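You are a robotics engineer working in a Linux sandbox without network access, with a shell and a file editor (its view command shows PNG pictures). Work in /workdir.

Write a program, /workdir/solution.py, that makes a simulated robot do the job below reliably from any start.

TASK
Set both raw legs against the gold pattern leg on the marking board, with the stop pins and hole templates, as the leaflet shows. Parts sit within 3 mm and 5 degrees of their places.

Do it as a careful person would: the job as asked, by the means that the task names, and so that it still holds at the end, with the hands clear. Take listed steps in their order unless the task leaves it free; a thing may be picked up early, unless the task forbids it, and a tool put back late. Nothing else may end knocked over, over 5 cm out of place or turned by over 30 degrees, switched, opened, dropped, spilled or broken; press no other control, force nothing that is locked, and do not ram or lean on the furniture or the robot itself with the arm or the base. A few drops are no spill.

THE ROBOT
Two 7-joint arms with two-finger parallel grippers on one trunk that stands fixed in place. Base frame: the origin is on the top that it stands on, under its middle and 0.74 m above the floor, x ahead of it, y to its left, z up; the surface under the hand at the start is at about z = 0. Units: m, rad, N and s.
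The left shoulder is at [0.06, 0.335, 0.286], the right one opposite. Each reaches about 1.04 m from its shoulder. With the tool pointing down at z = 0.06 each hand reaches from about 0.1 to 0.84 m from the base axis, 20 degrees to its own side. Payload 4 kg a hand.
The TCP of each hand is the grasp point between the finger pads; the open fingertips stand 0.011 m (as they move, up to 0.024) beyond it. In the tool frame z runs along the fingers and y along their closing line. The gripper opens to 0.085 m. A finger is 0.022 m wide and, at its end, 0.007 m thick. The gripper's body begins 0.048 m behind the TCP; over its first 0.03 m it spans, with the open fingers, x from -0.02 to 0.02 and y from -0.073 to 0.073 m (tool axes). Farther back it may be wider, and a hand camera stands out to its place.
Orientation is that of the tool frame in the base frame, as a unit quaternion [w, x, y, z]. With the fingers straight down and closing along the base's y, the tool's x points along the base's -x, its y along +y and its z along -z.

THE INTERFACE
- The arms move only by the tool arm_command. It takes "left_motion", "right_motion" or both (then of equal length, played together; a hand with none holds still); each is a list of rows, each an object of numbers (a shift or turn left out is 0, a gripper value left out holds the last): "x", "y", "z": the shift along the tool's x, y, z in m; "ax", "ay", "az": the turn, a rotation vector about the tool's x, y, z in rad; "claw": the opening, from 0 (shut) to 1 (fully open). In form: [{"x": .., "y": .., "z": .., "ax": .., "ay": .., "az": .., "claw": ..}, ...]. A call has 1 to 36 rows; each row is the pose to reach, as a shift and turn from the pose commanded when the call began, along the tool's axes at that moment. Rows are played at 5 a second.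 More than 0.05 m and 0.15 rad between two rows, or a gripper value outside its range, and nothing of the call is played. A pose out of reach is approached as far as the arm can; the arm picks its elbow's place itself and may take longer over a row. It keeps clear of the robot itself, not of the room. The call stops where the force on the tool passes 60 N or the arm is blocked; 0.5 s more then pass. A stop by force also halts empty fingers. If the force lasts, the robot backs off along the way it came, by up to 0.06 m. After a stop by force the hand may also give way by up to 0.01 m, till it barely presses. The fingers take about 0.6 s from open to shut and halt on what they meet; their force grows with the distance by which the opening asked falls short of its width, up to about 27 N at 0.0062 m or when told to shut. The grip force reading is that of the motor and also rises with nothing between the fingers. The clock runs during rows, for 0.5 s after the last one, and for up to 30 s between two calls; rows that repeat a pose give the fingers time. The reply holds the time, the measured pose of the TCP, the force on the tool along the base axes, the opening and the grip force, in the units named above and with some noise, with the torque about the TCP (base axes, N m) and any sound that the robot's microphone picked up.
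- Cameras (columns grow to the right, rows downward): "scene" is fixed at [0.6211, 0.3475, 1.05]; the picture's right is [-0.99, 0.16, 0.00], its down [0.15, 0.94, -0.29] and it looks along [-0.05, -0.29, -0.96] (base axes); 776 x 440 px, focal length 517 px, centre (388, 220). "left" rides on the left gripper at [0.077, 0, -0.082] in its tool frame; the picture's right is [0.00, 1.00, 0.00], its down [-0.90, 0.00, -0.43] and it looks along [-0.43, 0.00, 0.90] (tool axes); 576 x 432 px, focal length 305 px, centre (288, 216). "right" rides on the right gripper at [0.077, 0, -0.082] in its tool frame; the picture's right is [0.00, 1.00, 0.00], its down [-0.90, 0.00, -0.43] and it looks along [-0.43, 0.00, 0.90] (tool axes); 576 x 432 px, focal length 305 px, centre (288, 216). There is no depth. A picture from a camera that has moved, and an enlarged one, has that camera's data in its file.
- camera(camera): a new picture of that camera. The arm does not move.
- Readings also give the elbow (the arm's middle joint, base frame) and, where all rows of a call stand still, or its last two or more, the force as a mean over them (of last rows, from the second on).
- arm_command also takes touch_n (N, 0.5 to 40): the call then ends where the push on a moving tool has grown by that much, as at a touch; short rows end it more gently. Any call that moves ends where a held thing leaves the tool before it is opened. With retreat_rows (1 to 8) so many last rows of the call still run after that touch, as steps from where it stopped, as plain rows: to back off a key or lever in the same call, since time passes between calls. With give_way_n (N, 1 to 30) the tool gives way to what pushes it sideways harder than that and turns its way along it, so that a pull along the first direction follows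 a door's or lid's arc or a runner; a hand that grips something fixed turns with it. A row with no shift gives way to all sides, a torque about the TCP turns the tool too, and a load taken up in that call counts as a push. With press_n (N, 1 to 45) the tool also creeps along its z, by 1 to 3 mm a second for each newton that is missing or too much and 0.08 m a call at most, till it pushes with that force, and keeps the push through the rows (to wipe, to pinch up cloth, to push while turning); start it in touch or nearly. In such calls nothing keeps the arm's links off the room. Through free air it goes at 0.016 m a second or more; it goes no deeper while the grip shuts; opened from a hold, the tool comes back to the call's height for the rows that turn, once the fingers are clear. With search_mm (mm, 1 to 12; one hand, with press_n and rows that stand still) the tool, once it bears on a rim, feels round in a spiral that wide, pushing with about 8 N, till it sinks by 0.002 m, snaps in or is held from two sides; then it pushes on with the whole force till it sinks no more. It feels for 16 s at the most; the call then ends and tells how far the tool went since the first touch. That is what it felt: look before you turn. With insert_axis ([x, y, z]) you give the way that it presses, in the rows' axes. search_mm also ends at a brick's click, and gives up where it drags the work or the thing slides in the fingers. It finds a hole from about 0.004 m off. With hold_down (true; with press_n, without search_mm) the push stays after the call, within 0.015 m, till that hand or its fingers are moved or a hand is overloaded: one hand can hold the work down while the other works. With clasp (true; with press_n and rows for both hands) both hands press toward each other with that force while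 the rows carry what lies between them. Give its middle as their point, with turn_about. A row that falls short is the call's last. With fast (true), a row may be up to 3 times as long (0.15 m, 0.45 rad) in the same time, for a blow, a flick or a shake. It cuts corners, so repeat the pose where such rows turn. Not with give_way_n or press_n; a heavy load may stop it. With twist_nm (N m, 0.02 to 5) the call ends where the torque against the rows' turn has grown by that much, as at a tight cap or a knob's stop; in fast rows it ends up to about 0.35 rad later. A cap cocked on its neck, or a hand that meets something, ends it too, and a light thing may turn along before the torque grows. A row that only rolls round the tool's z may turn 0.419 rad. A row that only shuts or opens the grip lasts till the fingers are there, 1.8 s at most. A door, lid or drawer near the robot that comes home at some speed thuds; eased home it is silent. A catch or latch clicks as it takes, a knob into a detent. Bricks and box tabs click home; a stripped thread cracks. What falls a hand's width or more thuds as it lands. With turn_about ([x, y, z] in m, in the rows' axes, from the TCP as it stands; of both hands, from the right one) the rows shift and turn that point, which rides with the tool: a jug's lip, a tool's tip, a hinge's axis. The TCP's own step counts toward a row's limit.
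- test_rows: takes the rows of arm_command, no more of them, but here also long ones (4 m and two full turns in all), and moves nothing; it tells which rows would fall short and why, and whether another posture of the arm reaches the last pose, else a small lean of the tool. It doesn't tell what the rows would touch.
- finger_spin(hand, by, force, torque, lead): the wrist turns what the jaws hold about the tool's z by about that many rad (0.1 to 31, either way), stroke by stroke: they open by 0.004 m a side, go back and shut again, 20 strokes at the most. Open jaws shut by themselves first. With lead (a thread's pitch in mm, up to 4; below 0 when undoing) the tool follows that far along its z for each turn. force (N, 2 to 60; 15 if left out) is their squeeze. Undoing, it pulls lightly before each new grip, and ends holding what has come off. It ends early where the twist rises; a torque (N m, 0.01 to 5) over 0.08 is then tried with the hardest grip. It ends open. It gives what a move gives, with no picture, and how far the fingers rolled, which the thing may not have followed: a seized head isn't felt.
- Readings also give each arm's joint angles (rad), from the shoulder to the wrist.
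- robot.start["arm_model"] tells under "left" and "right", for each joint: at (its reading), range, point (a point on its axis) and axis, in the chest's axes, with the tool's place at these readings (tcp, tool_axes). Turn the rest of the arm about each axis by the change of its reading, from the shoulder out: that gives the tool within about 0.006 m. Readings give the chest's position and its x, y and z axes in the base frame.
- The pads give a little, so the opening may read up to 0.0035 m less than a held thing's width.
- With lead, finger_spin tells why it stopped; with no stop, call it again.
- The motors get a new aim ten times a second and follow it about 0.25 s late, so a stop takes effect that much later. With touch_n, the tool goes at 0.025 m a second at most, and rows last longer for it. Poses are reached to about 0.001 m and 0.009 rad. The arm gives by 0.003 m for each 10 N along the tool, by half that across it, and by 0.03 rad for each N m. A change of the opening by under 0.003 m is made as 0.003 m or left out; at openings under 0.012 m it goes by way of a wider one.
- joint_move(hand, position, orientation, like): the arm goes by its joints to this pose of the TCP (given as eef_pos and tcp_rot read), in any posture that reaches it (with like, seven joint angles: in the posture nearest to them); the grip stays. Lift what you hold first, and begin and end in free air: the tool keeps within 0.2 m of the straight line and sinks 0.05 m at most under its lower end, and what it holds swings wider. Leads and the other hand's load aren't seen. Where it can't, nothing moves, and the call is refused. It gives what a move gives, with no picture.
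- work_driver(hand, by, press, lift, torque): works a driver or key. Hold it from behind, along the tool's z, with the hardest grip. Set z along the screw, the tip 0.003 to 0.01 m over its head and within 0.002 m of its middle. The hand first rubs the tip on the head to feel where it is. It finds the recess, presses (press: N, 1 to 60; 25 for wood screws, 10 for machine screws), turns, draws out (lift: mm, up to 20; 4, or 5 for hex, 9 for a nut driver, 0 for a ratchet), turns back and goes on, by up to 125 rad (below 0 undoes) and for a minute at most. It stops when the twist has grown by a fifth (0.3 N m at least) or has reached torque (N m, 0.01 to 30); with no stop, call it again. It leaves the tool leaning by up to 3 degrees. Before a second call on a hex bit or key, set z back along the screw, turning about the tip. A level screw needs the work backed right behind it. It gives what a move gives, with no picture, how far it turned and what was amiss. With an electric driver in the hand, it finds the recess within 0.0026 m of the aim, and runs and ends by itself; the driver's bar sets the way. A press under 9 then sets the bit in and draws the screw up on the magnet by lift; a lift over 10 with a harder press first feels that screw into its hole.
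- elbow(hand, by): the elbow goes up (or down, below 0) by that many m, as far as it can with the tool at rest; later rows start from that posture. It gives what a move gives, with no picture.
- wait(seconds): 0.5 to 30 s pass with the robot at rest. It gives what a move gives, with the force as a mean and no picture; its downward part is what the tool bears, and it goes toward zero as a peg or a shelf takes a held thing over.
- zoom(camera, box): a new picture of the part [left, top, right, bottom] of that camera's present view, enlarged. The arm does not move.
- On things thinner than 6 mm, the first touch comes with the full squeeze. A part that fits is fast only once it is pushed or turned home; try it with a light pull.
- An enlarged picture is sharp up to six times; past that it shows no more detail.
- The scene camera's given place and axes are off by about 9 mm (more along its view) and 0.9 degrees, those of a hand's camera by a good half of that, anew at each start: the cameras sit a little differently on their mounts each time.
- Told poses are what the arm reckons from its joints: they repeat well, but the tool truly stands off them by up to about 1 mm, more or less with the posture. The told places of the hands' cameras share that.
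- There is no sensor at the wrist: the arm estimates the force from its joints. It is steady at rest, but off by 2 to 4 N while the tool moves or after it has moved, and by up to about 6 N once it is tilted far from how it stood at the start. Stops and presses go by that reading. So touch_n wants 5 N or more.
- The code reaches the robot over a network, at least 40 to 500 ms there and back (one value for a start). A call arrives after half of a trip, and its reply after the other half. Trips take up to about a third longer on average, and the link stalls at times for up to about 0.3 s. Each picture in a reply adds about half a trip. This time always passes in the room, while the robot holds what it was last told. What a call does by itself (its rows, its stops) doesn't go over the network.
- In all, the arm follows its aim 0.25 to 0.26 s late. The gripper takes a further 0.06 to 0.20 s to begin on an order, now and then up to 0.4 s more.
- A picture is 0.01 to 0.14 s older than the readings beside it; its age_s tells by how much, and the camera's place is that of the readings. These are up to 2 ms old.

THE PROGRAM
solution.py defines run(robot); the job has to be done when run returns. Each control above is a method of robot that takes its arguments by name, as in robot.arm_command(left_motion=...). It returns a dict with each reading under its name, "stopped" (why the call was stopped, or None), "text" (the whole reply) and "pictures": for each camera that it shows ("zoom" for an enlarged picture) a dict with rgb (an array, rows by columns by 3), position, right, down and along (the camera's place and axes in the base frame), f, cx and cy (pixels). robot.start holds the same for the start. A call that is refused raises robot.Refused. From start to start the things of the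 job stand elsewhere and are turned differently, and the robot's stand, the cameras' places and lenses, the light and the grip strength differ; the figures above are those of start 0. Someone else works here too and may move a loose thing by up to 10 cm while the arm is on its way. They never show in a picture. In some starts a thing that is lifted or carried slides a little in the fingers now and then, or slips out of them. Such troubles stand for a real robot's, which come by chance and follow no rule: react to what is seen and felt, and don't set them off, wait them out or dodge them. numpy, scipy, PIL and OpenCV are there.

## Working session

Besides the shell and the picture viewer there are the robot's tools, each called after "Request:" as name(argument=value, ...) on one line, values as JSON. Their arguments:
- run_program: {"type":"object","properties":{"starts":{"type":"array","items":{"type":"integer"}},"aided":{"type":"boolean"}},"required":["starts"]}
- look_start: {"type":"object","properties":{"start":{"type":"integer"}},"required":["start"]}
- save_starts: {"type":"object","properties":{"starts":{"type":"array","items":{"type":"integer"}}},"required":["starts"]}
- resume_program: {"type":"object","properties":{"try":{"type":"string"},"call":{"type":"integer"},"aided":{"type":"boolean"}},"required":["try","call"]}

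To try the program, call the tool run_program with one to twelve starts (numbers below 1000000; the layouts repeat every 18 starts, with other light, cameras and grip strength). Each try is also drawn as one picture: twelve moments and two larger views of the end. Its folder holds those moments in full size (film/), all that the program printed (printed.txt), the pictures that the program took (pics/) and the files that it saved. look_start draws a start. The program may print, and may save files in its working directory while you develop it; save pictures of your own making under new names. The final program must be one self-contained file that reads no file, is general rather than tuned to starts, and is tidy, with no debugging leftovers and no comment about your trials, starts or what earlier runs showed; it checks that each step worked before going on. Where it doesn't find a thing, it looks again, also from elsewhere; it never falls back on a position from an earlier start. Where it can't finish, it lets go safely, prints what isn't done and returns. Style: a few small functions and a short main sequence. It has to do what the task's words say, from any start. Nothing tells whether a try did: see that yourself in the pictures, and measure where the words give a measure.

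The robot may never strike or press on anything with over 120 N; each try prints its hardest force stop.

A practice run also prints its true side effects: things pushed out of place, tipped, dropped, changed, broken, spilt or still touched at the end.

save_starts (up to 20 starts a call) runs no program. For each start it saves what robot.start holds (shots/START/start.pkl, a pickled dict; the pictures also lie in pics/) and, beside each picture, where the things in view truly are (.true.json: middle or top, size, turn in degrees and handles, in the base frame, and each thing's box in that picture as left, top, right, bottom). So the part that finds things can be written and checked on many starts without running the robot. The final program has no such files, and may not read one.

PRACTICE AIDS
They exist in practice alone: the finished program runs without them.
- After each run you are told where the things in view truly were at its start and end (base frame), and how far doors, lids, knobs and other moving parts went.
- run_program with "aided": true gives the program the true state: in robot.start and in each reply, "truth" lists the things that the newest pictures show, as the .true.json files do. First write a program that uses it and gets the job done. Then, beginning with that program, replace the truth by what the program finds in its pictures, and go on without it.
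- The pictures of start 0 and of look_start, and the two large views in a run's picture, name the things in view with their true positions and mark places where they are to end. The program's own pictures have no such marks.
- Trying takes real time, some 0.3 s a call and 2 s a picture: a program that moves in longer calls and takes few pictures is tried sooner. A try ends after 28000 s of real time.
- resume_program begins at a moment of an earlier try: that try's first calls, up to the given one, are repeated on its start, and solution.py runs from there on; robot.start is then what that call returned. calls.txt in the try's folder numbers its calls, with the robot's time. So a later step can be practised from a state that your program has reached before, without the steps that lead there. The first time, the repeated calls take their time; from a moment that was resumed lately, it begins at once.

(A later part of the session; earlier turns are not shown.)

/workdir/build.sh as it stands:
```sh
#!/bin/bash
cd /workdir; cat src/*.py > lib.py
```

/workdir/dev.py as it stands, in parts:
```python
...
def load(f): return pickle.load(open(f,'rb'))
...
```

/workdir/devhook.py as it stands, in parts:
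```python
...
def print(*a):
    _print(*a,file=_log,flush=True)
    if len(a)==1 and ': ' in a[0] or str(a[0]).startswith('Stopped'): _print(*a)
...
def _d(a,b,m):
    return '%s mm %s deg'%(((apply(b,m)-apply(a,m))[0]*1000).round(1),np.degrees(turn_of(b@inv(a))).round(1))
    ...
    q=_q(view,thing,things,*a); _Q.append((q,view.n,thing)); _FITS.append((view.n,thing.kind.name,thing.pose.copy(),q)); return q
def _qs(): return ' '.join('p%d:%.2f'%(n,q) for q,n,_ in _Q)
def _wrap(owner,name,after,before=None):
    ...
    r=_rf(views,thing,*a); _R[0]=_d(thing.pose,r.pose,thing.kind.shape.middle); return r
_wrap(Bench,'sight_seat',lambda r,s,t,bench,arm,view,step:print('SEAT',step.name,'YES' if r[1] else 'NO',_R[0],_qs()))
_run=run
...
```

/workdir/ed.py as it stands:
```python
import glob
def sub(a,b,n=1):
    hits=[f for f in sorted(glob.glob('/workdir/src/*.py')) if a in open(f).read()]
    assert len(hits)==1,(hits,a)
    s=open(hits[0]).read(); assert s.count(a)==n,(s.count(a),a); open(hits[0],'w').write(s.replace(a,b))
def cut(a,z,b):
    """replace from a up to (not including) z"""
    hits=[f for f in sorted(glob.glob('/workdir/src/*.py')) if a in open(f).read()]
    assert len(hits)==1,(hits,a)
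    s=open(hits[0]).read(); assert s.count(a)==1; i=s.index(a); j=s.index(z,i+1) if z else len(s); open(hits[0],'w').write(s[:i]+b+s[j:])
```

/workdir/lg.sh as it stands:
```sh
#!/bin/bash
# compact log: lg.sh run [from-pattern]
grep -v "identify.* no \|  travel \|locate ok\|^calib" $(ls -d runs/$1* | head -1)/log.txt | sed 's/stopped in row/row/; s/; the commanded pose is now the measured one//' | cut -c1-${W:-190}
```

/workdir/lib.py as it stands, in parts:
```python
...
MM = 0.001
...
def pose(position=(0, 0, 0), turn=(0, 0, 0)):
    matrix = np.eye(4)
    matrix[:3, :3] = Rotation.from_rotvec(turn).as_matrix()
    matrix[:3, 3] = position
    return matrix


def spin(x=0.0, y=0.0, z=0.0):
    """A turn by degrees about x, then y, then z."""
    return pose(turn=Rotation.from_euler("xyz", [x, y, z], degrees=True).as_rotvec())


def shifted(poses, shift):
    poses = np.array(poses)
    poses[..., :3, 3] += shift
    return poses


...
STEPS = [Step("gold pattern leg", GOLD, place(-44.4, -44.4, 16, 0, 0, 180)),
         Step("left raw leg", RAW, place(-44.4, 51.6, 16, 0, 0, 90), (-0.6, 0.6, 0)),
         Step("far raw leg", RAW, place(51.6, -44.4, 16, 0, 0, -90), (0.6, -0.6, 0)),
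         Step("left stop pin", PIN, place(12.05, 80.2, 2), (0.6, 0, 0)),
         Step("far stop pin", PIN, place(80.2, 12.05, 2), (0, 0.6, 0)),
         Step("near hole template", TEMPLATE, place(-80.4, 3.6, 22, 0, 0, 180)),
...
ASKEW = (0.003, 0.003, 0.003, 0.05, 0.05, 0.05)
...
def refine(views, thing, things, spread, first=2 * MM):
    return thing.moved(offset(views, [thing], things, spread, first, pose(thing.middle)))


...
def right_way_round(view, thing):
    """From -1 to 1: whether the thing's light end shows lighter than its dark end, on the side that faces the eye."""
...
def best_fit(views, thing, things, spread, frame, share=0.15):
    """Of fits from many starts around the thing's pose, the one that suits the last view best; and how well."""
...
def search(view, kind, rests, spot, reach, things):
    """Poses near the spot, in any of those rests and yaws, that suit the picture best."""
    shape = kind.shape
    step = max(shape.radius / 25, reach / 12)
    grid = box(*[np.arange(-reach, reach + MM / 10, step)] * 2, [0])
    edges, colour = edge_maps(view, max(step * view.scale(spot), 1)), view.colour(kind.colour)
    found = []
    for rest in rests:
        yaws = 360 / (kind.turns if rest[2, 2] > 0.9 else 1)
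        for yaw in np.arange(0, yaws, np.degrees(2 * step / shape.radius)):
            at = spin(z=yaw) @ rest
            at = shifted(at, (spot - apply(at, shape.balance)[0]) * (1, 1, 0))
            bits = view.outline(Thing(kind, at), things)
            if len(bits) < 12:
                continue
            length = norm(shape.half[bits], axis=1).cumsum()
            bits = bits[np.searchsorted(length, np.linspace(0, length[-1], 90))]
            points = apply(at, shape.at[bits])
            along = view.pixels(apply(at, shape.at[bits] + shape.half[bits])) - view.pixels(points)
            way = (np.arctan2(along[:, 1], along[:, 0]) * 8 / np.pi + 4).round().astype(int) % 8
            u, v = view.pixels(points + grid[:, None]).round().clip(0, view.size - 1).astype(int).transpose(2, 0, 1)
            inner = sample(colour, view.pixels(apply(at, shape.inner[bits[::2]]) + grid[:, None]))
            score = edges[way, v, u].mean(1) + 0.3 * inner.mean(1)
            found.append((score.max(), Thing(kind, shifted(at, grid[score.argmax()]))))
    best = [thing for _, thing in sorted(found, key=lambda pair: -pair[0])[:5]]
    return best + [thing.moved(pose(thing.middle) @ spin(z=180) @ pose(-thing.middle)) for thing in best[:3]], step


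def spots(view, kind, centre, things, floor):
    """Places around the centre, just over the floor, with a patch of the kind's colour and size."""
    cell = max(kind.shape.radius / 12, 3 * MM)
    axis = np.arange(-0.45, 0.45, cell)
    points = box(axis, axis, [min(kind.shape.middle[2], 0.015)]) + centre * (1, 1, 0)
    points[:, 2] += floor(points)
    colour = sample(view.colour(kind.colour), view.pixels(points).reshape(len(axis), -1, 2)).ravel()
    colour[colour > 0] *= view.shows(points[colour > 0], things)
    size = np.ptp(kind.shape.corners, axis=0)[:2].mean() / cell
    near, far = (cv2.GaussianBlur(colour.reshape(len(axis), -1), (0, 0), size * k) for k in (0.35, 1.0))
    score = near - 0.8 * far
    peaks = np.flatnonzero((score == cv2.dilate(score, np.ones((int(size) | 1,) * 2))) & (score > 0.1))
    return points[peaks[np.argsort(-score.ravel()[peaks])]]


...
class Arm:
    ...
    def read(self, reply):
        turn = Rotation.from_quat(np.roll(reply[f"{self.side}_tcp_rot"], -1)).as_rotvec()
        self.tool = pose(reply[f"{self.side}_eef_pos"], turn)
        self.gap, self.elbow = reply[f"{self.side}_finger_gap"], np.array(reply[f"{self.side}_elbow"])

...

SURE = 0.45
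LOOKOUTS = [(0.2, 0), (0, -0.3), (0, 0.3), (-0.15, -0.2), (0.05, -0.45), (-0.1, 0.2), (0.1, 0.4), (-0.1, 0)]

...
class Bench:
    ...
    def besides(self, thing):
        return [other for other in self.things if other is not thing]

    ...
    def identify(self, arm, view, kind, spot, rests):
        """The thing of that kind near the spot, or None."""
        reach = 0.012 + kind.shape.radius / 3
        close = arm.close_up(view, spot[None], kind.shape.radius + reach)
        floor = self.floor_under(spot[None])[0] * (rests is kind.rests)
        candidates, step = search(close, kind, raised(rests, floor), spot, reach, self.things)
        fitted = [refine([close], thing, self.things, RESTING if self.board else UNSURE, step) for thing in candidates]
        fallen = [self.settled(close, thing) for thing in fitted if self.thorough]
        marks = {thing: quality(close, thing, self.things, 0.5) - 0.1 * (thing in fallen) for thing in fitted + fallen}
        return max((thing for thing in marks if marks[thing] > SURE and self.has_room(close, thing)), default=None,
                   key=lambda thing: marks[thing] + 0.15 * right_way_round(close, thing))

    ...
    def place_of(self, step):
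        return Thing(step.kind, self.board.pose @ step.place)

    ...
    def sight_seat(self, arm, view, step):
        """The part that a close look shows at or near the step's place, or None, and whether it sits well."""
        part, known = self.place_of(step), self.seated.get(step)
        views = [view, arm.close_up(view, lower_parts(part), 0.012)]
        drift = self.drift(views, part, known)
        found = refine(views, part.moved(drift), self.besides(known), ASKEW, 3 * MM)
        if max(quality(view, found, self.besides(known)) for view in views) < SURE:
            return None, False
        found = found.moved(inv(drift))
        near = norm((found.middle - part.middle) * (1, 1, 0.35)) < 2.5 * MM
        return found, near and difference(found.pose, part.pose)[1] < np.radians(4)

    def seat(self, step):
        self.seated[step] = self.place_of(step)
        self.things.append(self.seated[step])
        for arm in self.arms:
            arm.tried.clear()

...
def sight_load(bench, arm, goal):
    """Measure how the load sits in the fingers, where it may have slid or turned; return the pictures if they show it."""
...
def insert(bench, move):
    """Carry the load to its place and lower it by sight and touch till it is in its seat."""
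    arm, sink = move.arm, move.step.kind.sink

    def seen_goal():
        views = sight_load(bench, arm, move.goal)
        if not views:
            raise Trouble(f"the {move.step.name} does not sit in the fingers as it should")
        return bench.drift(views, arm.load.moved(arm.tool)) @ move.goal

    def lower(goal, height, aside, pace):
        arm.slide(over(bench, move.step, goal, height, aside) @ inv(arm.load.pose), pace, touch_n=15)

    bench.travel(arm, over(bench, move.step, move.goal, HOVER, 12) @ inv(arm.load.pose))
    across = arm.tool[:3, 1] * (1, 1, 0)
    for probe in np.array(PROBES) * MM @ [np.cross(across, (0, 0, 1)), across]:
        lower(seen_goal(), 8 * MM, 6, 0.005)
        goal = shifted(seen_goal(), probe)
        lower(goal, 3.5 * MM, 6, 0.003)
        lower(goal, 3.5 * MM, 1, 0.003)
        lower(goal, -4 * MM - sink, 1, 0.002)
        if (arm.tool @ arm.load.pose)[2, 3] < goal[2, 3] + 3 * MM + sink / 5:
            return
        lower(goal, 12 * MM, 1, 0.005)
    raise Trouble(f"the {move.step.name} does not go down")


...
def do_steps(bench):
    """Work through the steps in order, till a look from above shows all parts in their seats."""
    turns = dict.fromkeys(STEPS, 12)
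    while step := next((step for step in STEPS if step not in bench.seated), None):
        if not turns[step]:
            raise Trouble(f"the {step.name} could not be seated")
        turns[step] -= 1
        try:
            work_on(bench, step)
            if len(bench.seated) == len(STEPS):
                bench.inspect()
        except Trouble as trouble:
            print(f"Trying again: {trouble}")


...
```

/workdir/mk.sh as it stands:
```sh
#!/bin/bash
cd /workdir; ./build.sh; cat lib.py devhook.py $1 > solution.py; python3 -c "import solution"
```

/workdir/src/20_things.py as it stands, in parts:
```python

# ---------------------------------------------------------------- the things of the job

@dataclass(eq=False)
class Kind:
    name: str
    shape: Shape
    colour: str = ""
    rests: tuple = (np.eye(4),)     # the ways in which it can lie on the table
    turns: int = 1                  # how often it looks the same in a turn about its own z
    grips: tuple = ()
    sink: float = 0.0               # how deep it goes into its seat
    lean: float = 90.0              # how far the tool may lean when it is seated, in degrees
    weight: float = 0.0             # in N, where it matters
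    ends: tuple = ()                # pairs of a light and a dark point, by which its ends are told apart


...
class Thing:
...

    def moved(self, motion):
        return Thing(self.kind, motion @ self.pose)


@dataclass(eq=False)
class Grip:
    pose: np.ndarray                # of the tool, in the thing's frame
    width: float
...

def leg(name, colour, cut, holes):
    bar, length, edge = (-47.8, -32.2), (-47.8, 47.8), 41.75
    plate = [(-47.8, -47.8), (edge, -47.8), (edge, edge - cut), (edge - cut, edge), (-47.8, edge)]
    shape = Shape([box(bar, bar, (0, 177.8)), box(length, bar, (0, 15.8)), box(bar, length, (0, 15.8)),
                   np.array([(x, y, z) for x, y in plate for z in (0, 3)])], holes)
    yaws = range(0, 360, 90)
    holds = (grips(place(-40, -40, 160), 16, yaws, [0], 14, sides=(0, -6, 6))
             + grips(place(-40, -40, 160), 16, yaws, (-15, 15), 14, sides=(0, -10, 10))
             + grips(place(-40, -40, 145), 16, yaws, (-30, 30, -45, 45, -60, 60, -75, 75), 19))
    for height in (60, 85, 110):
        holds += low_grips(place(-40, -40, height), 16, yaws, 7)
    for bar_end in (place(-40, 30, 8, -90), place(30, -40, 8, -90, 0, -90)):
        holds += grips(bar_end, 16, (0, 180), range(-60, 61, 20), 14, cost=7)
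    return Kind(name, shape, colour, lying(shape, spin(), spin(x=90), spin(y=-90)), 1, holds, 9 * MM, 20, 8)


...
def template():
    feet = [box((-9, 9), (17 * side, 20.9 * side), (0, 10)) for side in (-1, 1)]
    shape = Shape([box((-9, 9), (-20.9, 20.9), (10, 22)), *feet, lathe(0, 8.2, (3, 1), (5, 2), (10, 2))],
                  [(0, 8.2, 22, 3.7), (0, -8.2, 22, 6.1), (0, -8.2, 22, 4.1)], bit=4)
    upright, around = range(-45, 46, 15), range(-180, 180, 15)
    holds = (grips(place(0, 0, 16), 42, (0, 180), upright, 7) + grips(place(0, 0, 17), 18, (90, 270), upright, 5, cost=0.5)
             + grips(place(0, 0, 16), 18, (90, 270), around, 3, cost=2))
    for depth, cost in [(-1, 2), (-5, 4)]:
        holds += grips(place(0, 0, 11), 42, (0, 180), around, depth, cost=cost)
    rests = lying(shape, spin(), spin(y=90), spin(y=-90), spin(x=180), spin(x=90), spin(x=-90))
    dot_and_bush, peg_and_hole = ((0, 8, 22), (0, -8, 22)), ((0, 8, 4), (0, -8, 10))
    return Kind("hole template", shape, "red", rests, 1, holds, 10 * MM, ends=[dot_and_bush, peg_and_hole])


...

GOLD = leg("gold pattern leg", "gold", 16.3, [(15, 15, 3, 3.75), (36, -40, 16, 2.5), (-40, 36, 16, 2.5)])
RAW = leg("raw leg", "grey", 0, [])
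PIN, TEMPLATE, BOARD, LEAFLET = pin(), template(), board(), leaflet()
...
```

```bash
cd /workdir && export OMP_NUM_THREADS=1 && python3 - <<'E'
from ed import *
sub('''    ends: tuple = ()                # pairs''','''    sure: float = SURE              # how well it has to show in a close picture to be believed
    ends: tuple = ()                # pairs''')
sub('''SURE = 0.45
LOOKOUTS''','''LOOKOUTS''')
sub('''# ---------------------------------------------------------------- the things of the job

''','''# ---------------------------------------------------------------- the things of the job

SURE = 0.45


''')
sub('''    def moved(self, motion):
        return Thing(self.kind, motion @ self.pose)
''','''    def moved(self, motion):
        return Thing(self.kind, motion @ self.pose)

    def off(self, place):
        """How far its points are from where that pose has them. Heights count less, as they are harder to see."""
        return norm((self.skin - Thing(self.kind, place).skin) * (1, 1, 0.35), axis=1).mean()
''')
sub('def leg(name, colour, cut, holes):','def leg(name, colour, sure, cut, holes):')
sub('1, holds, 9 * MM, 20, 8)','1, holds, 9 * MM, 20, 8, sure)')
sub('"gold", 16.3,','"gold", SURE, 16.3,')
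sub('"grey", 0, [])','"grey", 0.55, 0, [])')
sub('10 * MM, ends=[dot_and_bush','10 * MM, sure=0.68, ends=[dot_and_bush')
sub('if marks[thing] > SURE and self.has_room','if marks[thing] > kind.sure and self.has_room')
cut('''        found = refine(views, part.moved(drift), self.besides(known), ASKEW''','''    def seat(self''','''        found, mark = best_fit(views, part.moved(drift), self.besides(known), ASKEW, pose(part.middle), 0.4)
        if mark < step.kind.sure or step.kind is TEMPLATE and right_way_round(views[-1], found) < 0:
            return None, False
        found = found.moved(inv(drift))
        return found, found.off(part.pose) < 3 * MM

''')
cut('''    return best + [thing.moved(pose(thing.middle)''','''def spots(''','''    turned = [thing.moved(pose(thing.middle) @ spin(z=180) @ pose(-thing.middle)) for thing in best[:3]]
    return best + turned + [Thing(kind, thing.pose @ spin(z=180)) for thing in best[:3] if kind is TEMPLATE], step


''')
cut('''        goal = shifted(seen_goal(), probe)''','''        lower(goal, 12 * MM, 1, 0.005)''','''        goal = seen_goal()
        for stage in [(3.5 * MM, 6, 0.003), (3.5 * MM, 1, 0.003), (-4 * MM - sink, 1, 0.002)]:
            lower(shifted(goal, probe), *stage)
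        if (arm.tool @ arm.load.pose)[2, 3] < goal[2, 3] + 3 * MM + sink / 5:
            sight_load(bench, arm, goal)
            if arm.load.moved(arm.tool).off(goal) < 4 * MM:
                return
''')
E
./build.sh; cat slips.py; python3 slips.py 20 | tail -50; W=200 ./lg.sh 027_start32 | grep -n -B8 -A1 "slipped" | grep -v "^--" | cut -c1-190 | head -120
```

```text
import glob,re,sys,collections
import numpy as np
rows=[]
for d in sorted(glob.glob('runs/0[2-9]*')):
    if int(d[5:8])<int(sys.argv[1]): continue
    try: L=open(d+'/log.txt').read()
    except: continue
    for ch in L.split('CHOOSE ')[1:]:
        h=ch.split('\n')[0]
        m=re.search(r'(left|right) (gold pattern leg|raw leg|stop pin|hole template) \[[^\]]*\] yaw \S+ tilt (\S+) cost \S+ tilt (\d+)/(\d+) w(\d+)',h)
        if not m: continue
        ch=ch.split('SEAT')[0]
        if 'lifted' not in ch and '!! lift' not in ch: continue
        s=re.search(r'sight load \[([^\]]*)\]',ch)
        sl=np.linalg.norm([float(x) for x in s.group(1).split()]) if s else None
        rows.append((d[5:],m.group(2),int(m.group(6)),int(m.group(4)),float(m.group(3)),'slipped' in ch,sl))
by=collections.defaultdict(list)
for r in rows: by[r[0]].append(r)
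for k,v in by.items():
    print(k.ljust(14),' '.join({'g':'G','r':'R','s':'P','h':'T'}[r[1][0]]+('%d'%r[2] if r[1][0] in 'sh' else '')+('!!' if r[5] else '(%.0f)'%r[6] if r[6] is not None else '(?)') for r in v))
c=collections.Counter((r[1],r[2]) for r in rows); s=collections.Counter((r[1],r[2]) for r in rows if r[5])
for k in c: print(k,s[k],'/',c[k])
026_start18    G(1) R(?) R(4) R(3) R(1) R(3) P16(1) P16(1) T42(3) T42(3)
026_start2     G(3) R(5) R(3) P16(2) P16(2) T42(3) T42(2) T18(1) T42(2)
026_start23    G(5) R(6) R!! R(?) R(4) R(4) P16(0) P16(1) T42(2) T42(1) T42(1)
026_start3     G(7) R(5) R(2) P16(1) P16!! P16(2) T42(3) T42(3)
027_start19    G(10) R(9) R(9) P16(1) P16(0) T42(2) T42(1)
027_start22    G(4) R(5) R(8) P16(2) P16(1) T42(1) T18(2) T18(1) T42(3) T42(3) T42(2) T42!! T42(2) T42!! T42(3) T42!! T42(2)
027_start25    G(5) R(4) R(3) P16(0) P16(2) T42(3) T18(2) T42!! T42!! T42(1)
027_start26    G(4) R(3) R(3) P16(1) P16(1) T42(2) T42(1)
027_start28    G(2) R(3) R(4) P16(2) P16(0) T42(2) T42(3)
027_start29    G(8) R(8) R(8) P16(3) P16(1)
027_start31    G(9) R(7) R(16) P16(0) P16(1) T42(2) T18!! T42(2)
027_start32    G(3) R(4) R(3) P16(2) P16(1) T42!! T42!! T18(2) T42!! T42(3) T42!! T42!! T42(2) T42!! T42(3) T42!! T42(4) T42!! T42(2) T42!! T42!!
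027_start34    G(3) R(1) R(7) P16(1) P10(4) T42(1) T42(1)
027_start35    G(11) R(9) R(7) P16(1) P16(3) T42(1) T42(3) T42(2)
('gold pattern leg', 16) 0 / 14
('raw leg', 16) 1 / 34
('stop pin', 16) 1 / 28
('hole template', 42) 15 / 52
('hole template', 18) 1 / 6
('stop pin', 10) 0 / 1
100-SEAT far stop pin YES [-1.6 -0.7 -0.8] mm [ 0.5 -1.7  0.1] deg p214:0.73 p215:0.71
101-CHOOSE near hole template detour to hole template [ 426.7 -418.7   11. ] yaw -14.9 tilt 0.0 right hole template [ 355.5 -562.3   11. ] yaw -70.4 tilt 0.0 cost 20.4 tilt 15/15 w42 cpu 6.9
102-      #594 [ 248.1 -261.5  320.7] F [1.8, -0.1, -2.5] gap 52.8 
103-      #602 [ 359.  -574.2   63.7] F [-0.5, -0.1, -0.9] gap 52.8 
104-      #605 [ 355.7 -566.6   31. ] F [-2.5, -0.1, -0.4] gap 52.8 
105-      #606 [ 355.9 -566.7   31.1] F [-2.7, -0.4, -0.3] gap 41.6 
106-    lifted [ 355.5 -566.2   62.9] drag 0 F [-1.4, -0.3, -4.7]
107-      #608 [ 430.8 -419.8   62.7] F [-1.4, -1.5, -2.9] gap 30.0 STOP row 15 (right hand): the held thing left the tool
108:  !! travel the hole template slipped out of the fingers 
109:Trying again: the hole template slipped out of the fingers
110-      #609 [ 430.8 -419.8   62.6] F [-1.3, -1.4, -2.8] gap 52.4 
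117-    identify hole template [ 451. -434.   11.] p229/230 OK hole template [ 449.3 -429.7    9. ] yaw 24.3 tilt 90.0[TRUE err [-1.  1. -0.] y165 t90] [0.87 0.87 0.86 0.86]
118-CHOOSE near hole template detour to hole template [341.6  64.3  11. ] yaw 96.8 tilt 0.0 right hole template [ 243.2 -397.1   11. ] yaw -175.5 tilt 0.0 cost 21.4 tilt 15/15 w42 cpu 2.4
119-      #640 [ 247.  -260.8  320.2] F [0.8, -1.9, -2.0] gap 52.4 
120-      #646 [ 255.6 -395.5   64.3] F [-0.9, 0.4, 0.2] gap 52.4 
121-      #649 [ 250.9 -395.9   47.5] F [-0.7, 1.3, -0.8] gap 52.4 
122-      #650 [ 245.7 -396.7   30.7] F [0.3, -0.5, -0.6] gap 52.4 
123-      #651 [ 245.9 -396.8   30.7] F [0.4, 0.0, -1.3] gap 41.6 
124-      #652 [ 246.  -397.2   62.9] F [0.6, 0.2, -3.2] gap 23.2 STOP row 9 (right hand): the held thing left the tool
125:  !! lift the hole template slipped out of the fingers 
126:Trying again: the hole template slipped out of the fingers
127-      #653 [ 246.  -397.3   62.8] F [-0.3, -0.1, -3.2] gap 51.6 
149-    identify hole template [343.  71.  11.] p257/258 OK hole template [349.1  74.5  11. ] yaw -46.5 tilt 0.0[TRUE err [ 1. -0. -0.] y-47 t0] [0.9 0.9 0.9 0.9]
150-CHOOSE near hole template direct left hole template [349.1  74.7  11. ] yaw -46.8 tilt 0.0 cost 4.3 tilt 15/15 w42 cpu 0.2
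151-      #741 [357.8  60.2 319.8] F [-1.5, -3.5, -2.4] gap 52.0 
152-      #747 [357.   65.5  64.3] F [0.0, -2.1, -1.2] gap 52.0 
153-      #750 [351.6  71.3  30.6] F [0.4, -1.4, -0.7] gap 52.0 
154-      #751 [351.6  71.1  30.7] F [0.7, -1.5, -0.6] gap 41.6 
155-    lifted [351.8  71.2  62.6] drag 0 F [-0.6, -2.2, -3.2]
156-      #753 [299.7  50.9  62.9] F [0.4, -1.9, -1.5] gap 0.0 STOP row 7 (left hand): the held thing left the tool
157:  !! travel the hole template slipped out of the fingers 
158:  !! insert the hole template slipped out of the fingers 
159:Trying again: the hole template slipped out of the fingers
160-      #754 [299.4  50.8  62.9] F [0.3, -1.4, -1.8] gap 52.4 
182-CHOOSE right hole template detour to hole template [201.6 251.2   9. ] yaw -29.5 tilt 90.0 right hole template [ 450.  -430.2    9. ] yaw -8.0 tilt 90.0 cost 30.1 tilt 15/15 w42 cpu 0.8
183-      #824 [ 404.2 -276.6  320.2] F [0.8, -4.2, -2.6] gap 51.6 
184-      #830 [ 463.1 -433.    65.5] F [0.4, 0.4, 0.2] gap 51.6 
185-      #833 [ 458.6 -432.5   48.6] F [0.2, -0.5, -0.1] gap 51.6 
186-      #834 [ 455.2 -430.6   31. ] F [-2.6, 0.9, -0.9] gap 51.6 
187-      #835 [ 455.5 -430.6   31.2] F [-1.5, -0.4, -1.6] gap 41.6 
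188-    lifted [ 455.5 -430.9   63. ] drag 0 F [-2.1, 1.3, -2.5]
189-      #840 [209.  249.1  64.1] F [-1.2, -2.4, -0.6] gap 0.0 STOP row 12 (right hand): the held thing left the tool
190:  !! travel the hole template slipped out of the fingers 
191:Trying again: the hole template slipped out of the fingers
192-      #841 [208.8 249.   64. ] F [-1.1, -1.9, -0.3] gap 52.4 
200-    identify hole template [237. 213.  11.] p295/296 OK hole template [235.2 220.4   9. ] yaw 114.2 tilt 90.0[TRUE err [ 1. -1. -0.] y166 t90] [0.85 0.85 0.85 0.85]
201-CHOOSE right hole template direct right hole template [234.2 220.7   9. ] yaw 117.5 tilt 90.0 cost 9.9 tilt 45/45 w42 cpu 1.3
202-      #880 [  60.5 -580.4  436. ] F [0.6, -1.2, -2.2] gap 52.4 
203-      #897 [272.9 211.1  49.9] F [0.0, 1.2, -2.2] gap 52.4 
204-      #900 [249.  216.9  25.1] F [-1.0, 2.9, -0.9] gap 52.4 
205-      #901 [249.1 217.   25.2] F [-1.2, 2.8, -0.8] gap 41.6 
206-    lifted [249.4 217.5  57.4] drag 0 F [-2.3, 3.0, -5.3]
207-      #907 [522.1  37.1  81.2] F [2.5, -0.1, -3.1] gap 0.0 STOP row 6 (right hand): the held thing left the tool
208:  !! travel the hole template slipped out of the fingers 
209:  !! insert the hole template slipped out of the fingers 
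210:Trying again: the hole template slipped out of the fingers
211-      #908 [522.1  37.   81. ] F [2.7, 0.0, -3.1] gap 52.0 
236-    identify hole template [250. 155.  11.] p325/326 OK hole template [255.6 156.4   9. ] yaw 41.8 tilt 90.0[TRUE err [ 1. -1. -0.] y76 t90] [0.83 0.83 0.83 0.8 ]
237-CHOOSE right hole template detour to hole template [ 77.9 110.9   9. ] yaw -16.6 tilt 90.0 right hole template [255.6 156.4   9. ] yaw 41.8 tilt 90.0 cost 28.5 tilt 0/0 w42 cpu 0.9
238-      #997 [  59.9 -580.   435.4] F [-0.9, -0.1, -1.9] gap 52.0 
239-      #1012 [254.2 157.3  66.6] F [0.2, -0.9, -2.1] gap 52.0 
240-      #1015 [253.6 157.6  31.9] F [-1.1, -0.3, -1.2] gap 52.0 
241-      #1016 [253.7 157.7  32.2] F [-1.7, -0.6, -0.9] gap 41.6 
242-    lifted [254.3 157.4  63.8] drag 0 F [0.3, -0.9, -4.1]
243-      #1018 [201.9 151.1  64.1] F [1.2, -0.5, -2.9] gap 0.0 STOP row 5 (right hand): the held thing left the tool
244:  !! travel the hole template slipped out of the fingers 
245:Trying again: the hole template slipped out of the fingers
246-      #1019 [201.7 151.5  64.3] F [-0.4, -1.1, -2.0] gap 52.8 
273-CHOOSE right hole template direct right hole template [475.6  30.9   9. ] yaw -43.4 tilt 90.0 cost 10.1 tilt 45/45 w42 cpu 0.4
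274-      #1099 [  60.2 -580.3  435.5] F [0.9, -0.8, -0.9] gap 52.8 
275-      #1114 [473.5  -9.7  50.4] F [-0.8, 0.9, -0.9] gap 52.8 
276-      #1117 [472.9   3.6  37.2] F [-1.2, 0.0, 0.1] gap 52.8 
277-      #1118 [474.3  15.5  25.3] F [-2.0, 1.1, -1.1] gap 52.8 
278-      #1119 [474.2  15.5  25.4] F [-2.5, 1.3, -1.1] gap 41.6 
279-    lifted [473.8  15.7  57.5] drag 0 F [-2.3, 0.8, -3.4]
280-      #1123 [ 518.9 -133.    82.3] F [-1.0, 2.2, -1.4] gap 0.0 STOP row 4 (right hand): the held thing left the tool
281:  !! travel the hole template slipped out of the fingers 
282:  !! insert the hole template slipped out of the fingers 
283:Trying again: the hole template slipped out of the fingers
284-      #1124 [ 518.7 -132.9   81.9] F [-0.6, 2.4, -2.3] gap 52.4 
309-SEAT far raw leg YES [ 1.4 -1.1 -2.5] mm [-0.2  0.1  0.5] deg p385:0.83 p386:0.78
310-    identify hole template [ 451. -496.   11.] p387/388 OK hole template [ 454.7 -494.7   11. ] yaw -69.2 tilt 180.0[TRUE err [-0.  1. -0.] y-69 t180] [0.78 0.78 0.78 0.78]
311-CHOOSE right hole template detour to hole template [404.6 155.8   9. ] yaw -34.8 tilt 90.0 right hole template [ 454.7 -494.7   11. ] yaw -69.2 tilt 180.0 cost 45.5 tilt 45/45 w42 cpu 0.
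312-      #1197 [ 372.1 -415.8  320.6] F [1.1, -0.8, -3.5] gap 51.6 
313-      #1203 [ 467.9 -531.6   51.4] F [-2.3, -1.4, -0.4] gap 51.6 
314-      #1206 [ 460.1 -509.6   27.8] F [-2.9, 0.7, 0.0] gap 51.6 
315-      #1207 [ 460.1 -509.6   27.8] F [-3.1, 0.3, 0.2] gap 41.6 
316-      #1208 [ 460.5 -509.7   58.1] F [-0.6, 0.6, -1.8] gap 8.0 STOP row 7 (right hand): the held thing left the tool
317:  !! lift the hole template slipped out of the fingers 
318:Trying again: the hole template slipped out of the fingers
319-      #1209 [ 460.4 -509.7   58.1] F [-0.1, 0.5, -1.9] gap 51.6 
345-    identify hole template [263.  43.  11.] p419/420 OK hole template [267.6  46.2   9. ] yaw -179.2 tilt 90.0[TRUE err [-0.  1. -0.] y-174 t90] [0.8 0.8 0.8 0.8]
346-CHOOSE right hole template direct right hole template [268.2  46.7   9. ] yaw -179.0 tilt 90.0 cost 14.7 tilt 30/60 w42 cpu 0.5
347-      #1285 [237.8   3.2 320.5] F [1.6, -1.6, -3.4] gap 52.0 
348-      #1290 [237.   42.3  62.7] F [-0.7, -3.5, -2.2] gap 52.0 
349-      #1293 [253.2  44.9  32.2] F [0.7, -0.4, -2.1] gap 52.0 
350-      #1294 [253.3  44.9  32.2] F [0.6, -0.1, -2.3] gap 41.6 
351-    lifted [253.5  44.4  64.2] drag 0 F [-0.7, -1.0, -2.8]
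352-      #1296 [492.2  49.7  68.7] F [0.4, -0.4, -2.4] gap 30.8 STOP row 15 (right hand): the held thing left the tool
353:  !! travel the hole template slipped out of the fingers 
354:  !! insert the hole template slipped out of the fingers 
355:Trying again: the hole template slipped out of the fingers
356-      #1297 [492.1  49.8  68.6] F [0.6, -0.4, -2.3] gap 52.4 
392-      #1387 [ 349.2 -245.6   72.8] F [-4.0, 1.5, -3.2] gap 41.6 
393-    sight load [-0.4  0.   0.1] mm [ 0.1  0.  -0. ] deg to go [ -0.1   1.2 -22. ] mm [-0.2 -0.1  0.1] deg p453:0.83 [TRUE err [-1.  3. -0.] y-90 t0]
394-      #1390 [ 348.2 -243.9   68.9] F [-1.8, 1.6, -1.8] gap 41.6 
395-    sight load [0.4 0.1 0. ] mm [-0.1 -0.   0.1] deg to go [  0.6  -0.6 -18.1] mm [-0.1 -0.2  0. ] deg p455:0.81 [TRUE err [-1.  3.  0.] y-90 t0]
396-      #1393 [ 347.1 -243.6   65. ] F [-2.2, 2.3, -1.5] gap 41.6 
397-      #1394 [ 347.3 -243.5   63.6] F [-1.8, 1.1, -1.2] gap 41.6 
398-      #1395 [ 347.2 -244.    57.9] F [-0.4, 1.2, -0.4] gap 41.6 STOP row 8 (right hand): the force on the tool changed by as much as was asked; the commanded pose now lies on the row's l
399-      #1396 [ 346.1 -243.5   72.7] F [-2.7, 1.4, -1.5] gap 23.2 STOP row 5 (right hand): the held thing left the tool
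400:  !! insert the hole template slipped out of the fingers p455:0.81
401:Trying again: the hole template slipped out of the fingers
402-      #1397 [ 346.  -243.5   72.5] F [-2.6, 1.3, -1.4] gap 52.4 
```

```bash
cd /workdir && export OMP_NUM_THREADS=1 && python3 - <<'E'
from ed import *
sub("dict.fromkeys(STEPS, 12)","dict.fromkeys(STEPS, 20)")
s=open('devhook.py').read()
s=s.replace("def _qs(): return ' '.join('p%d:%.2f'%(n,q) for q,n,_ in _Q)","def _qs(): return ' '.join('p%d:%.2f'%(n,max(q for q,m,_ in _Q if m==n)) for n in sorted({m for _,m,_ in _Q}))")
s=s.replace("_wrap(Bench,'sight_seat',lambda r,s,t,bench,arm,view,step:print('SEAT',step.name,'YES' if r[1] else 'NO',_R[0],_qs()))","_wrap(Bench,'sight_seat',lambda r,s,t,bench,arm,view,step:print('SEAT',step.name,'YES' if r[1] else 'NO',r[0] and _d(bench.place_of(step).pose,r[0].pose,step.kind.shape.middle),'p%d:0'%view.n,_qs()))")
open('devhook.py','w').write(s)
E
./mk.sh none.py; python3 -c "import solution"; cat mk.sh build.sh lg.sh; sed -n '/^def insert/,/^def hover/p' lib.py
```

```text
#!/bin/bash
cd /workdir; ./build.sh; cat lib.py devhook.py $1 > solution.py; python3 -c "import solution"
#!/bin/bash
cd /workdir; cat src/*.py > lib.py
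#!/bin/bash
# compact log: lg.sh run [from-pattern]
grep -v "identify.* no \|  travel \|locate ok\|^calib" $(ls -d runs/$1* | head -1)/log.txt | sed 's/stopped in row/row/; s/; the commanded pose is now the measured one//' | cut -c1-${W:-190}
def insert(bench, move):
    """Carry the load to its place and lower it by sight and touch till it is in its seat."""
    arm, sink = move.arm, move.step.kind.sink

    def seen_goal():
        views = sight_load(bench, arm, move.goal)
        if not views:
            raise Trouble(f"the {move.step.name} does not sit in the fingers as it should")
        return bench.drift(views, arm.load.moved(arm.tool)) @ move.goal

    def lower(goal, height, aside, pace):
        arm.slide(over(bench, move.step, goal, height, aside) @ inv(arm.load.pose), pace, touch_n=15)

    bench.travel(arm, over(bench, move.step, move.goal, HOVER, 12) @ inv(arm.load.pose))
    across = arm.tool[:3, 1] * (1, 1, 0)
    for probe in np.array(PROBES) * MM @ [np.cross(across, (0, 0, 1)), across]:
        lower(seen_goal(), 8 * MM, 6, 0.005)
        goal = seen_goal()
        for stage in [(3.5 * MM, 6, 0.003), (3.5 * MM, 1, 0.003), (-4 * MM - sink, 1, 0.002)]:
            lower(shifted(goal, probe), *stage)
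        if (arm.tool @ arm.load.pose)[2, 3] < goal[2, 3] + 3 * MM + sink / 5:
            sight_load(bench, arm, goal)
            if arm.load.moved(arm.tool).off(goal) < 4 * MM:
                return
        lower(goal, 12 * MM, 1, 0.005)
    raise Trouble(f"the {move.step.name} does not go down")


def hover(bench, arm, goal):
```

Request:
run_program(starts=[36,40,41,42,45,47,48,50,51,52], aided=true)

```text
start 36: the program ran to its end; ended at 1068 s after 594 calls; force stops 0; side effects: none; picture: runs/028_start36/film.png
truly, at the start (base frame, m): gold pattern leg middle [0.347, -0.12, 0.089], turned 76.0 degrees; raw leg middle [0.805, -0.06, 0.089], turned 178.0 degrees; stop pin middle [0.444, 0.151, 0.028], turned -88.0 degrees; hole template middle [0.368, 0.289, 0.011], turned 71.0 degrees; raw leg middle [0.965, -0.093, 0.089], turned -127.0 degrees; stop pin middle [0.332, 0.189, 0.028], turned 48.0 degrees; hole template middle [0.204, 0.074, 0.011], turned -106.0 degrees; leaflet middle [0.589, -0.311, 0.133], turned 178.0 degrees; pin block middle [0.32, 0.07, 0.011], turned 180.0 degrees
truly, at the end (base frame, m): gold pattern leg middle [0.51, 0.05, 0.105], turned 90.0 degrees; raw leg middle [0.606, 0.05, 0.105], turned 0.0 degrees; stop pin middle [0.635, -0.007, 0.03], turned -92.0 degrees; hole template middle [0.558, 0.087, 0.033], turned 91.0 degrees; raw leg middle [0.509, -0.047, 0.105], turned 180.0 degrees; stop pin middle [0.567, -0.076, 0.03], turned 48.0 degrees; hole template middle [0.473, 0.002, 0.033], turned 0.0 degrees; leaflet middle [0.589, -0.311, 0.133], turned 178.0 degrees
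Trying again: there is no free way

start 40: the program ran to its end; ended at 1140 s after 657 calls; force stops 0; side effects: none; picture: runs/028_start40/film.png
truly, at the start (base frame, m): gold pattern leg middle [0.438, -0.398, 0.089], turned -65.0 degrees; raw leg middle [0.351, 0.07, 0.089], turned -108.0 degrees; stop pin middle [0.347, -0.342, 0.028], turned 120.0 degrees; hole template middle [0.138, -0.455, 0.011], turned -76.0 degrees; raw leg middle [0.493, 0.194, 0.089], turned -88.0 degrees; stop pin middle [0.219, -0.359, 0.028], turned 149.0 degrees; hole template middle [0.47, -0.533, 0.011], turned -41.0 degrees; leaflet middle [0.652, -0.138, 0.133], turned -94.0 degrees; pin block middle [0.28, -0.38, 0.011], turned -90.0 degrees
truly, at the end (base frame, m): gold pattern leg middle [0.3, -0.191, 0.105], turned -180.0 degrees; raw leg middle [0.3, -0.095, 0.105], turned 90.0 degrees; stop pin middle [0.357, -0.065, 0.03], turned 104.0 degrees; hole template middle [0.348, -0.227, 0.033], turned 89.0 degrees; raw leg middle [0.397, -0.19, 0.105], turned -90.0 degrees; stop pin middle [0.425, -0.133, 0.03], turned 140.0 degrees; hole template middle [0.263, -0.143, 0.033], turned -180.0 degrees
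Trying again: the hole template is not where it was

start 41: the program ran to its end; ended at 1088 s after 631 calls; force stops 0; side effects: none; picture: runs/028_start41/film.png
truly, at the start (base frame, m): gold pattern leg middle [0.278, -0.124, 0.089], turned -22.0 degrees; raw leg middle [0.76, 0.017, 0.089], turned -84.0 degrees; stop pin middle [0.468, 0.156, 0.028], turned -106.0 degrees; hole template middle [0.118, -0.045, 0.011], turned -76.0 degrees; raw leg middle [0.887, -0.171, 0.089], turned -132.0 degrees; stop pin middle [0.331, 0.188, 0.028], turned 89.0 degrees; hole template middle [0.146, 0.072, 0.011], turned 147.0 degrees; leaflet middle [0.563, -0.319, 0.133], turned -176.0 degrees; pin block middle [0.27, 0.02, 0.011], turned 180.0 degrees
truly, at the end (base frame, m): gold pattern leg middle [0.46, 0.0, 0.105], turned 90.0 degrees; raw leg middle [0.556, 0.0, 0.105], turned 1.0 degrees; stop pin middle [0.585, -0.057, 0.03], turned -98.0 degrees; hole template middle [0.424, -0.048, 0.033], turned 0.0 degrees; raw leg middle [0.46, -0.096, 0.105], turned -180.0 degrees; stop pin middle [0.517, -0.125, 0.03], turned 93.0 degrees; hole template middle [0.508, 0.036, 0.033], turned 89.0 degrees; leaflet middle [0.563, -0.319, 0.133], turned -176.0 degrees
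Trying again: the hole template slipped out of the fingers
Trying again: the hole template slipped out of the fingers

start 42: the program ran to its end; ended at 1386 s after 787 calls; force stops 0; side effects: none; picture: runs/028_start42/film.png
truly, at the start (base frame, m): gold pattern leg middle [0.432, -0.35, 0.089], turned -18.0 degrees; raw leg middle [0.177, 0.06, 0.089], turned 14.0 degrees; stop pin middle [0.245, -0.439, 0.028], turned 159.0 degrees; hole template middle [0.191, -0.445, 0.011], turned 170.0 degrees; raw leg middle [0.391, 0.143, 0.089], turned 38.0 degrees; stop pin middle [0.324, -0.441, 0.036], turned -97.0 degrees; hole template middle [0.374, -0.56, 0.011], turned 110.0 degrees; leaflet middle [0.608, -0.146, 0.133], turned -90.0 degrees; pin block middle [0.327, -0.416, 0.011], turned -97.0 degrees
truly, at the end (base frame, m): gold pattern leg middle [0.25, -0.191, 0.105], turned 180.0 degrees; raw leg middle [0.25, -0.094, 0.105], turned 90.0 degrees; stop pin middle [0.307, -0.065, 0.03], turned 137.0 degrees; hole template middle [0.214, -0.142, 0.033], turned -180.0 degrees; raw leg middle [0.347, -0.191, 0.105], turned -90.0 degrees; stop pin middle [0.375, -0.133, 0.03], turned -94.0 degrees; hole template middle [0.298, -0.227, 0.033], turned 89.0 degrees
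Trying again: the hole template slipped out of the fingers
Trying again: the hole template slipped out of the fingers
Trying again: the hole template is not where it was

start 45: the program ran to its end; ended at 847 s after 505 calls; force stops 0; side effects: none; picture: runs/028_start45/film.png
truly, at the start (base frame, m): gold pattern leg middle [0.445, -0.246, 0.089], turned 171.0 degrees; raw leg middle [0.303, 0.221, 0.089], turned -94.0 degrees; stop pin middle [0.166, -0.187, 0.028], turned -57.0 degrees; hole template middle [0.286, -0.358, 0.011], turned -62.0 degrees; raw leg middle [0.498, 0.332, 0.089], turned -64.0 degrees; stop pin middle [0.278, -0.314, 0.008], turned -11.0 degrees; hole template middle [0.486, -0.363, 0.011], turned 28.0 degrees; leaflet middle [0.652, 0.006, 0.133], turned -86.0 degrees; pin block middle [0.308, -0.227, 0.011], turned -98.0 degrees
truly, at the end (base frame, m): gold pattern leg middle [0.3, -0.04, 0.105], turned -180.0 degrees; raw leg middle [0.299, 0.057, 0.105], turned 90.0 degrees; stop pin middle [0.357, 0.085, 0.03], turned -54.0 degrees; hole template middle [0.348, -0.077, 0.033], turned 88.0 degrees; raw leg middle [0.397, -0.041, 0.105], turned -90.0 degrees; stop pin middle [0.425, 0.017, 0.03], turned -82.0 degrees; hole template middle [0.263, 0.008, 0.033], turned 180.0 degrees
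Trying again: the raw leg is not where it was

start 47: the program ran to its end; ended at 1013 s after 536 calls; force stops 0; side effects: none; picture: runs/028_start47/film.png
truly, at the start (base frame, m): gold pattern leg middle [0.414, -0.449, 0.089], turned 141.0 degrees; raw leg middle [0.295, -0.035, 0.089], turned -95.0 degrees; stop pin middle [0.291, -0.437, 0.028], turned 93.0 degrees; raw leg middle [0.303, 0.248, 0.089], turned 94.0 degrees; stop pin middle [0.144, -0.362, 0.028], turned 101.0 degrees; hole template middle [0.434, -0.567, 0.011], turned 81.0 degrees; leaflet middle [0.548, -0.13, 0.133], turned -91.0 degrees; pin block middle [0.23, -0.48, 0.011], turned -90.0 degrees
truly, at the end (base frame, m): gold pattern leg middle [0.25, -0.29, 0.105], turned -180.0 degrees; raw leg middle [0.249, -0.194, 0.105], turned 90.0 degrees; stop pin middle [0.307, -0.165, 0.03], turned 78.0 degrees; hole template middle [0.298, -0.326, 0.033], turned 89.0 degrees; raw leg middle [0.346, -0.29, 0.105], turned -90.0 degrees; stop pin middle [0.375, -0.233, 0.03], turned 146.0 degrees; hole template middle [0.214, -0.243, 0.033], turned 179.0 degrees

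start 48: the program ran to its end; ended at 1220 s after 716 calls; force stops 0; side effects: none; picture: runs/028_start48/film.png
truly, at the start (base frame, m): gold pattern leg middle [0.418, -0.201, 0.089], turned -141.0 degrees; raw leg middle [0.481, 0.199, 0.089], turned -111.0 degrees; stop pin middle [0.188, -0.077, 0.028], turned 83.0 degrees; raw leg middle [0.306, 0.43, 0.089], turned 14.0 degrees; stop pin middle [0.122, -0.169, 0.028], turned -2.0 degrees; hole template middle [0.361, -0.357, 0.011], turned 124.0 degrees; pin block middle [0.28, -0.23, 0.011], turned -90.0 degrees; leaflet middle [0.659, 0.03, 0.133], turned -90.0 degrees
truly, at the end (base frame, m): gold pattern leg middle [0.3, -0.04, 0.105], turned -180.0 degrees; raw leg middle [0.299, 0.056, 0.105], turned 91.0 degrees; stop pin middle [0.357, 0.085, 0.03], turned 86.0 degrees; hole template middle [0.349, -0.077, 0.033], turned 90.0 degrees; raw leg middle [0.397, -0.041, 0.105], turned -90.0 degrees; stop pin middle [0.425, 0.017, 0.03], turned 6.0 degrees; hole template middle [0.264, 0.008, 0.033], turned -180.0 degrees
Trying again: the gold pattern leg slipped out of the fingers
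Trying again: the raw leg slipped out of the fingers

start 50: the program ran to its end; ended at 1082 s after 567 calls; force stops 0; side effects: none; picture: runs/028_start50/film.png
truly, at the start (base frame, m): gold pattern leg middle [0.453, -0.378, 0.089], turned 125.0 degrees; raw leg middle [0.443, 0.087, 0.089], turned -170.0 degrees; stop pin middle [0.277, -0.337, 0.028], turned 119.0 degrees; hole template middle [0.355, -0.564, 0.011], turned -70.0 degrees; raw leg middle [0.42, 0.258, 0.089], turned -115.0 degrees; stop pin middle [0.172, -0.39, 0.036], turned -104.0 degrees; hole template middle [0.243, -0.398, 0.011], turned 5.0 degrees; leaflet middle [0.659, -0.127, 0.133], turned -89.0 degrees; pin block middle [0.178, -0.366, 0.011], turned -104.0 degrees
truly, at the end (base frame, m): gold pattern leg middle [0.3, -0.191, 0.105], turned -180.0 degrees; raw leg middle [0.301, -0.094, 0.105], turned 90.0 degrees; stop pin middle [0.357, -0.065, 0.03], turned 118.0 degrees; hole template middle [0.348, -0.227, 0.033], turned 89.0 degrees; raw leg middle [0.397, -0.191, 0.105], turned -90.0 degrees; stop pin middle [0.425, -0.133, 0.03], turned -101.0 degrees; hole template middle [0.263, -0.143, 0.033], turned 180.0 degrees

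start 51: the program ran to its end; ended at 1451 s after 798 calls; force stops 0; side effects: none; picture: runs/028_start51/film.png
truly, at the start (base frame, m): gold pattern leg middle [0.397, -0.445, 0.089], turned 100.0 degrees; raw leg middle [0.341, 0.022, 0.089], turned 78.0 degrees; stop pin middle [0.192, -0.306, 0.008], turned 175.0 degrees; hole template middle [0.466, -0.537, 0.011], turned 124.0 degrees; raw leg middle [0.419, 0.194, 0.089], turned 72.0 degrees; stop pin middle [0.243, -0.436, 0.028], turned -98.0 degrees; hole template middle [0.467, -0.641, 0.011], turned -112.0 degrees; leaflet middle [0.596, -0.242, 0.133], turned -90.0 degrees; pin block middle [0.163, -0.394, 0.011], turned -92.0 degrees
truly, at the end (base frame, m): gold pattern leg middle [0.3, -0.29, 0.105], turned 180.0 degrees; raw leg middle [0.3, -0.194, 0.105], turned 90.0 degrees; stop pin middle [0.425, -0.233, 0.03], turned 163.0 degrees; hole template middle [0.263, -0.242, 0.033], turned -179.0 degrees; raw leg middle [0.397, -0.291, 0.105], turned -90.0 degrees; stop pin middle [0.357, -0.165, 0.03], turned -94.0 degrees; hole template middle [0.348, -0.326, 0.033], turned 90.0 degrees
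Trying again: the raw leg slipped out of the fingers
Trying again: the raw leg is not where it was
Trying again: the raw leg slipped out of the fingers
Trying again: the hole template slipped out of the fingers
Trying again: the hole template slipped out of the fingers

start 52: the program ran to its end; ended at 2590 s after 1407 calls; force stops 0; side effects: none; picture: runs/028_start52/film.png
truly, at the start (base frame, m): gold pattern leg middle [0.446, -0.352, 0.089], turned 157.0 degrees; raw leg middle [0.344, 0.11, 0.089], turned -106.0 degrees; stop pin middle [0.342, -0.318, 0.028], turned -93.0 degrees; hole template middle [0.416, -0.493, 0.011], turned 44.0 degrees; raw leg middle [0.307, 0.303, 0.089], turned 127.0 degrees; stop pin middle [0.222, -0.233, 0.008], turned -77.0 degrees; hole template middle [0.315, -0.569, 0.011], turned 153.0 degrees; leaflet middle [0.653, -0.087, 0.133], turned -91.0 degrees; pin block middle [0.161, -0.242, 0.011], turned -79.0 degrees
truly, at the end (base frame, m): gold pattern leg middle [0.3, -0.141, 0.105], turned -180.0 degrees; raw leg middle [0.299, -0.044, 0.105], turned 90.0 degrees; stop pin middle [0.357, -0.015, 0.03], turned -96.0 degrees; hole template middle [0.348, -0.177, 0.033], turned 90.0 degrees; raw leg middle [0.397, -0.14, 0.105], turned -90.0 degrees; stop pin middle [0.425, -0.084, 0.03], turned -22.0 degrees; hole template middle [0.263, -0.092, 0.033], turned -179.0 degrees
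Trying again: the gold pattern leg slipped out of the fingers
Trying again: the gold pattern leg slipped out of the fingers
Trying again: the raw leg slipped out of the fingers
Trying again: the raw leg slipped out of the fingers
Trying again: the fingers missed the stop pin
Trying again: the fingers missed the stop pin
Trying again: the stop pin slipped out of the fingers
Trying again: the fingers missed the stop pin
Trying again: the fingers missed the stop pin
Trying again: the stop pin is not where it was
Trying again: the hole template slipped out of the fingers
Trying again: the hole template slipped out of the fingers
Trying again: the hole template slipped out of the fingers
Trying again: the hole template slipped out of the fingers
```

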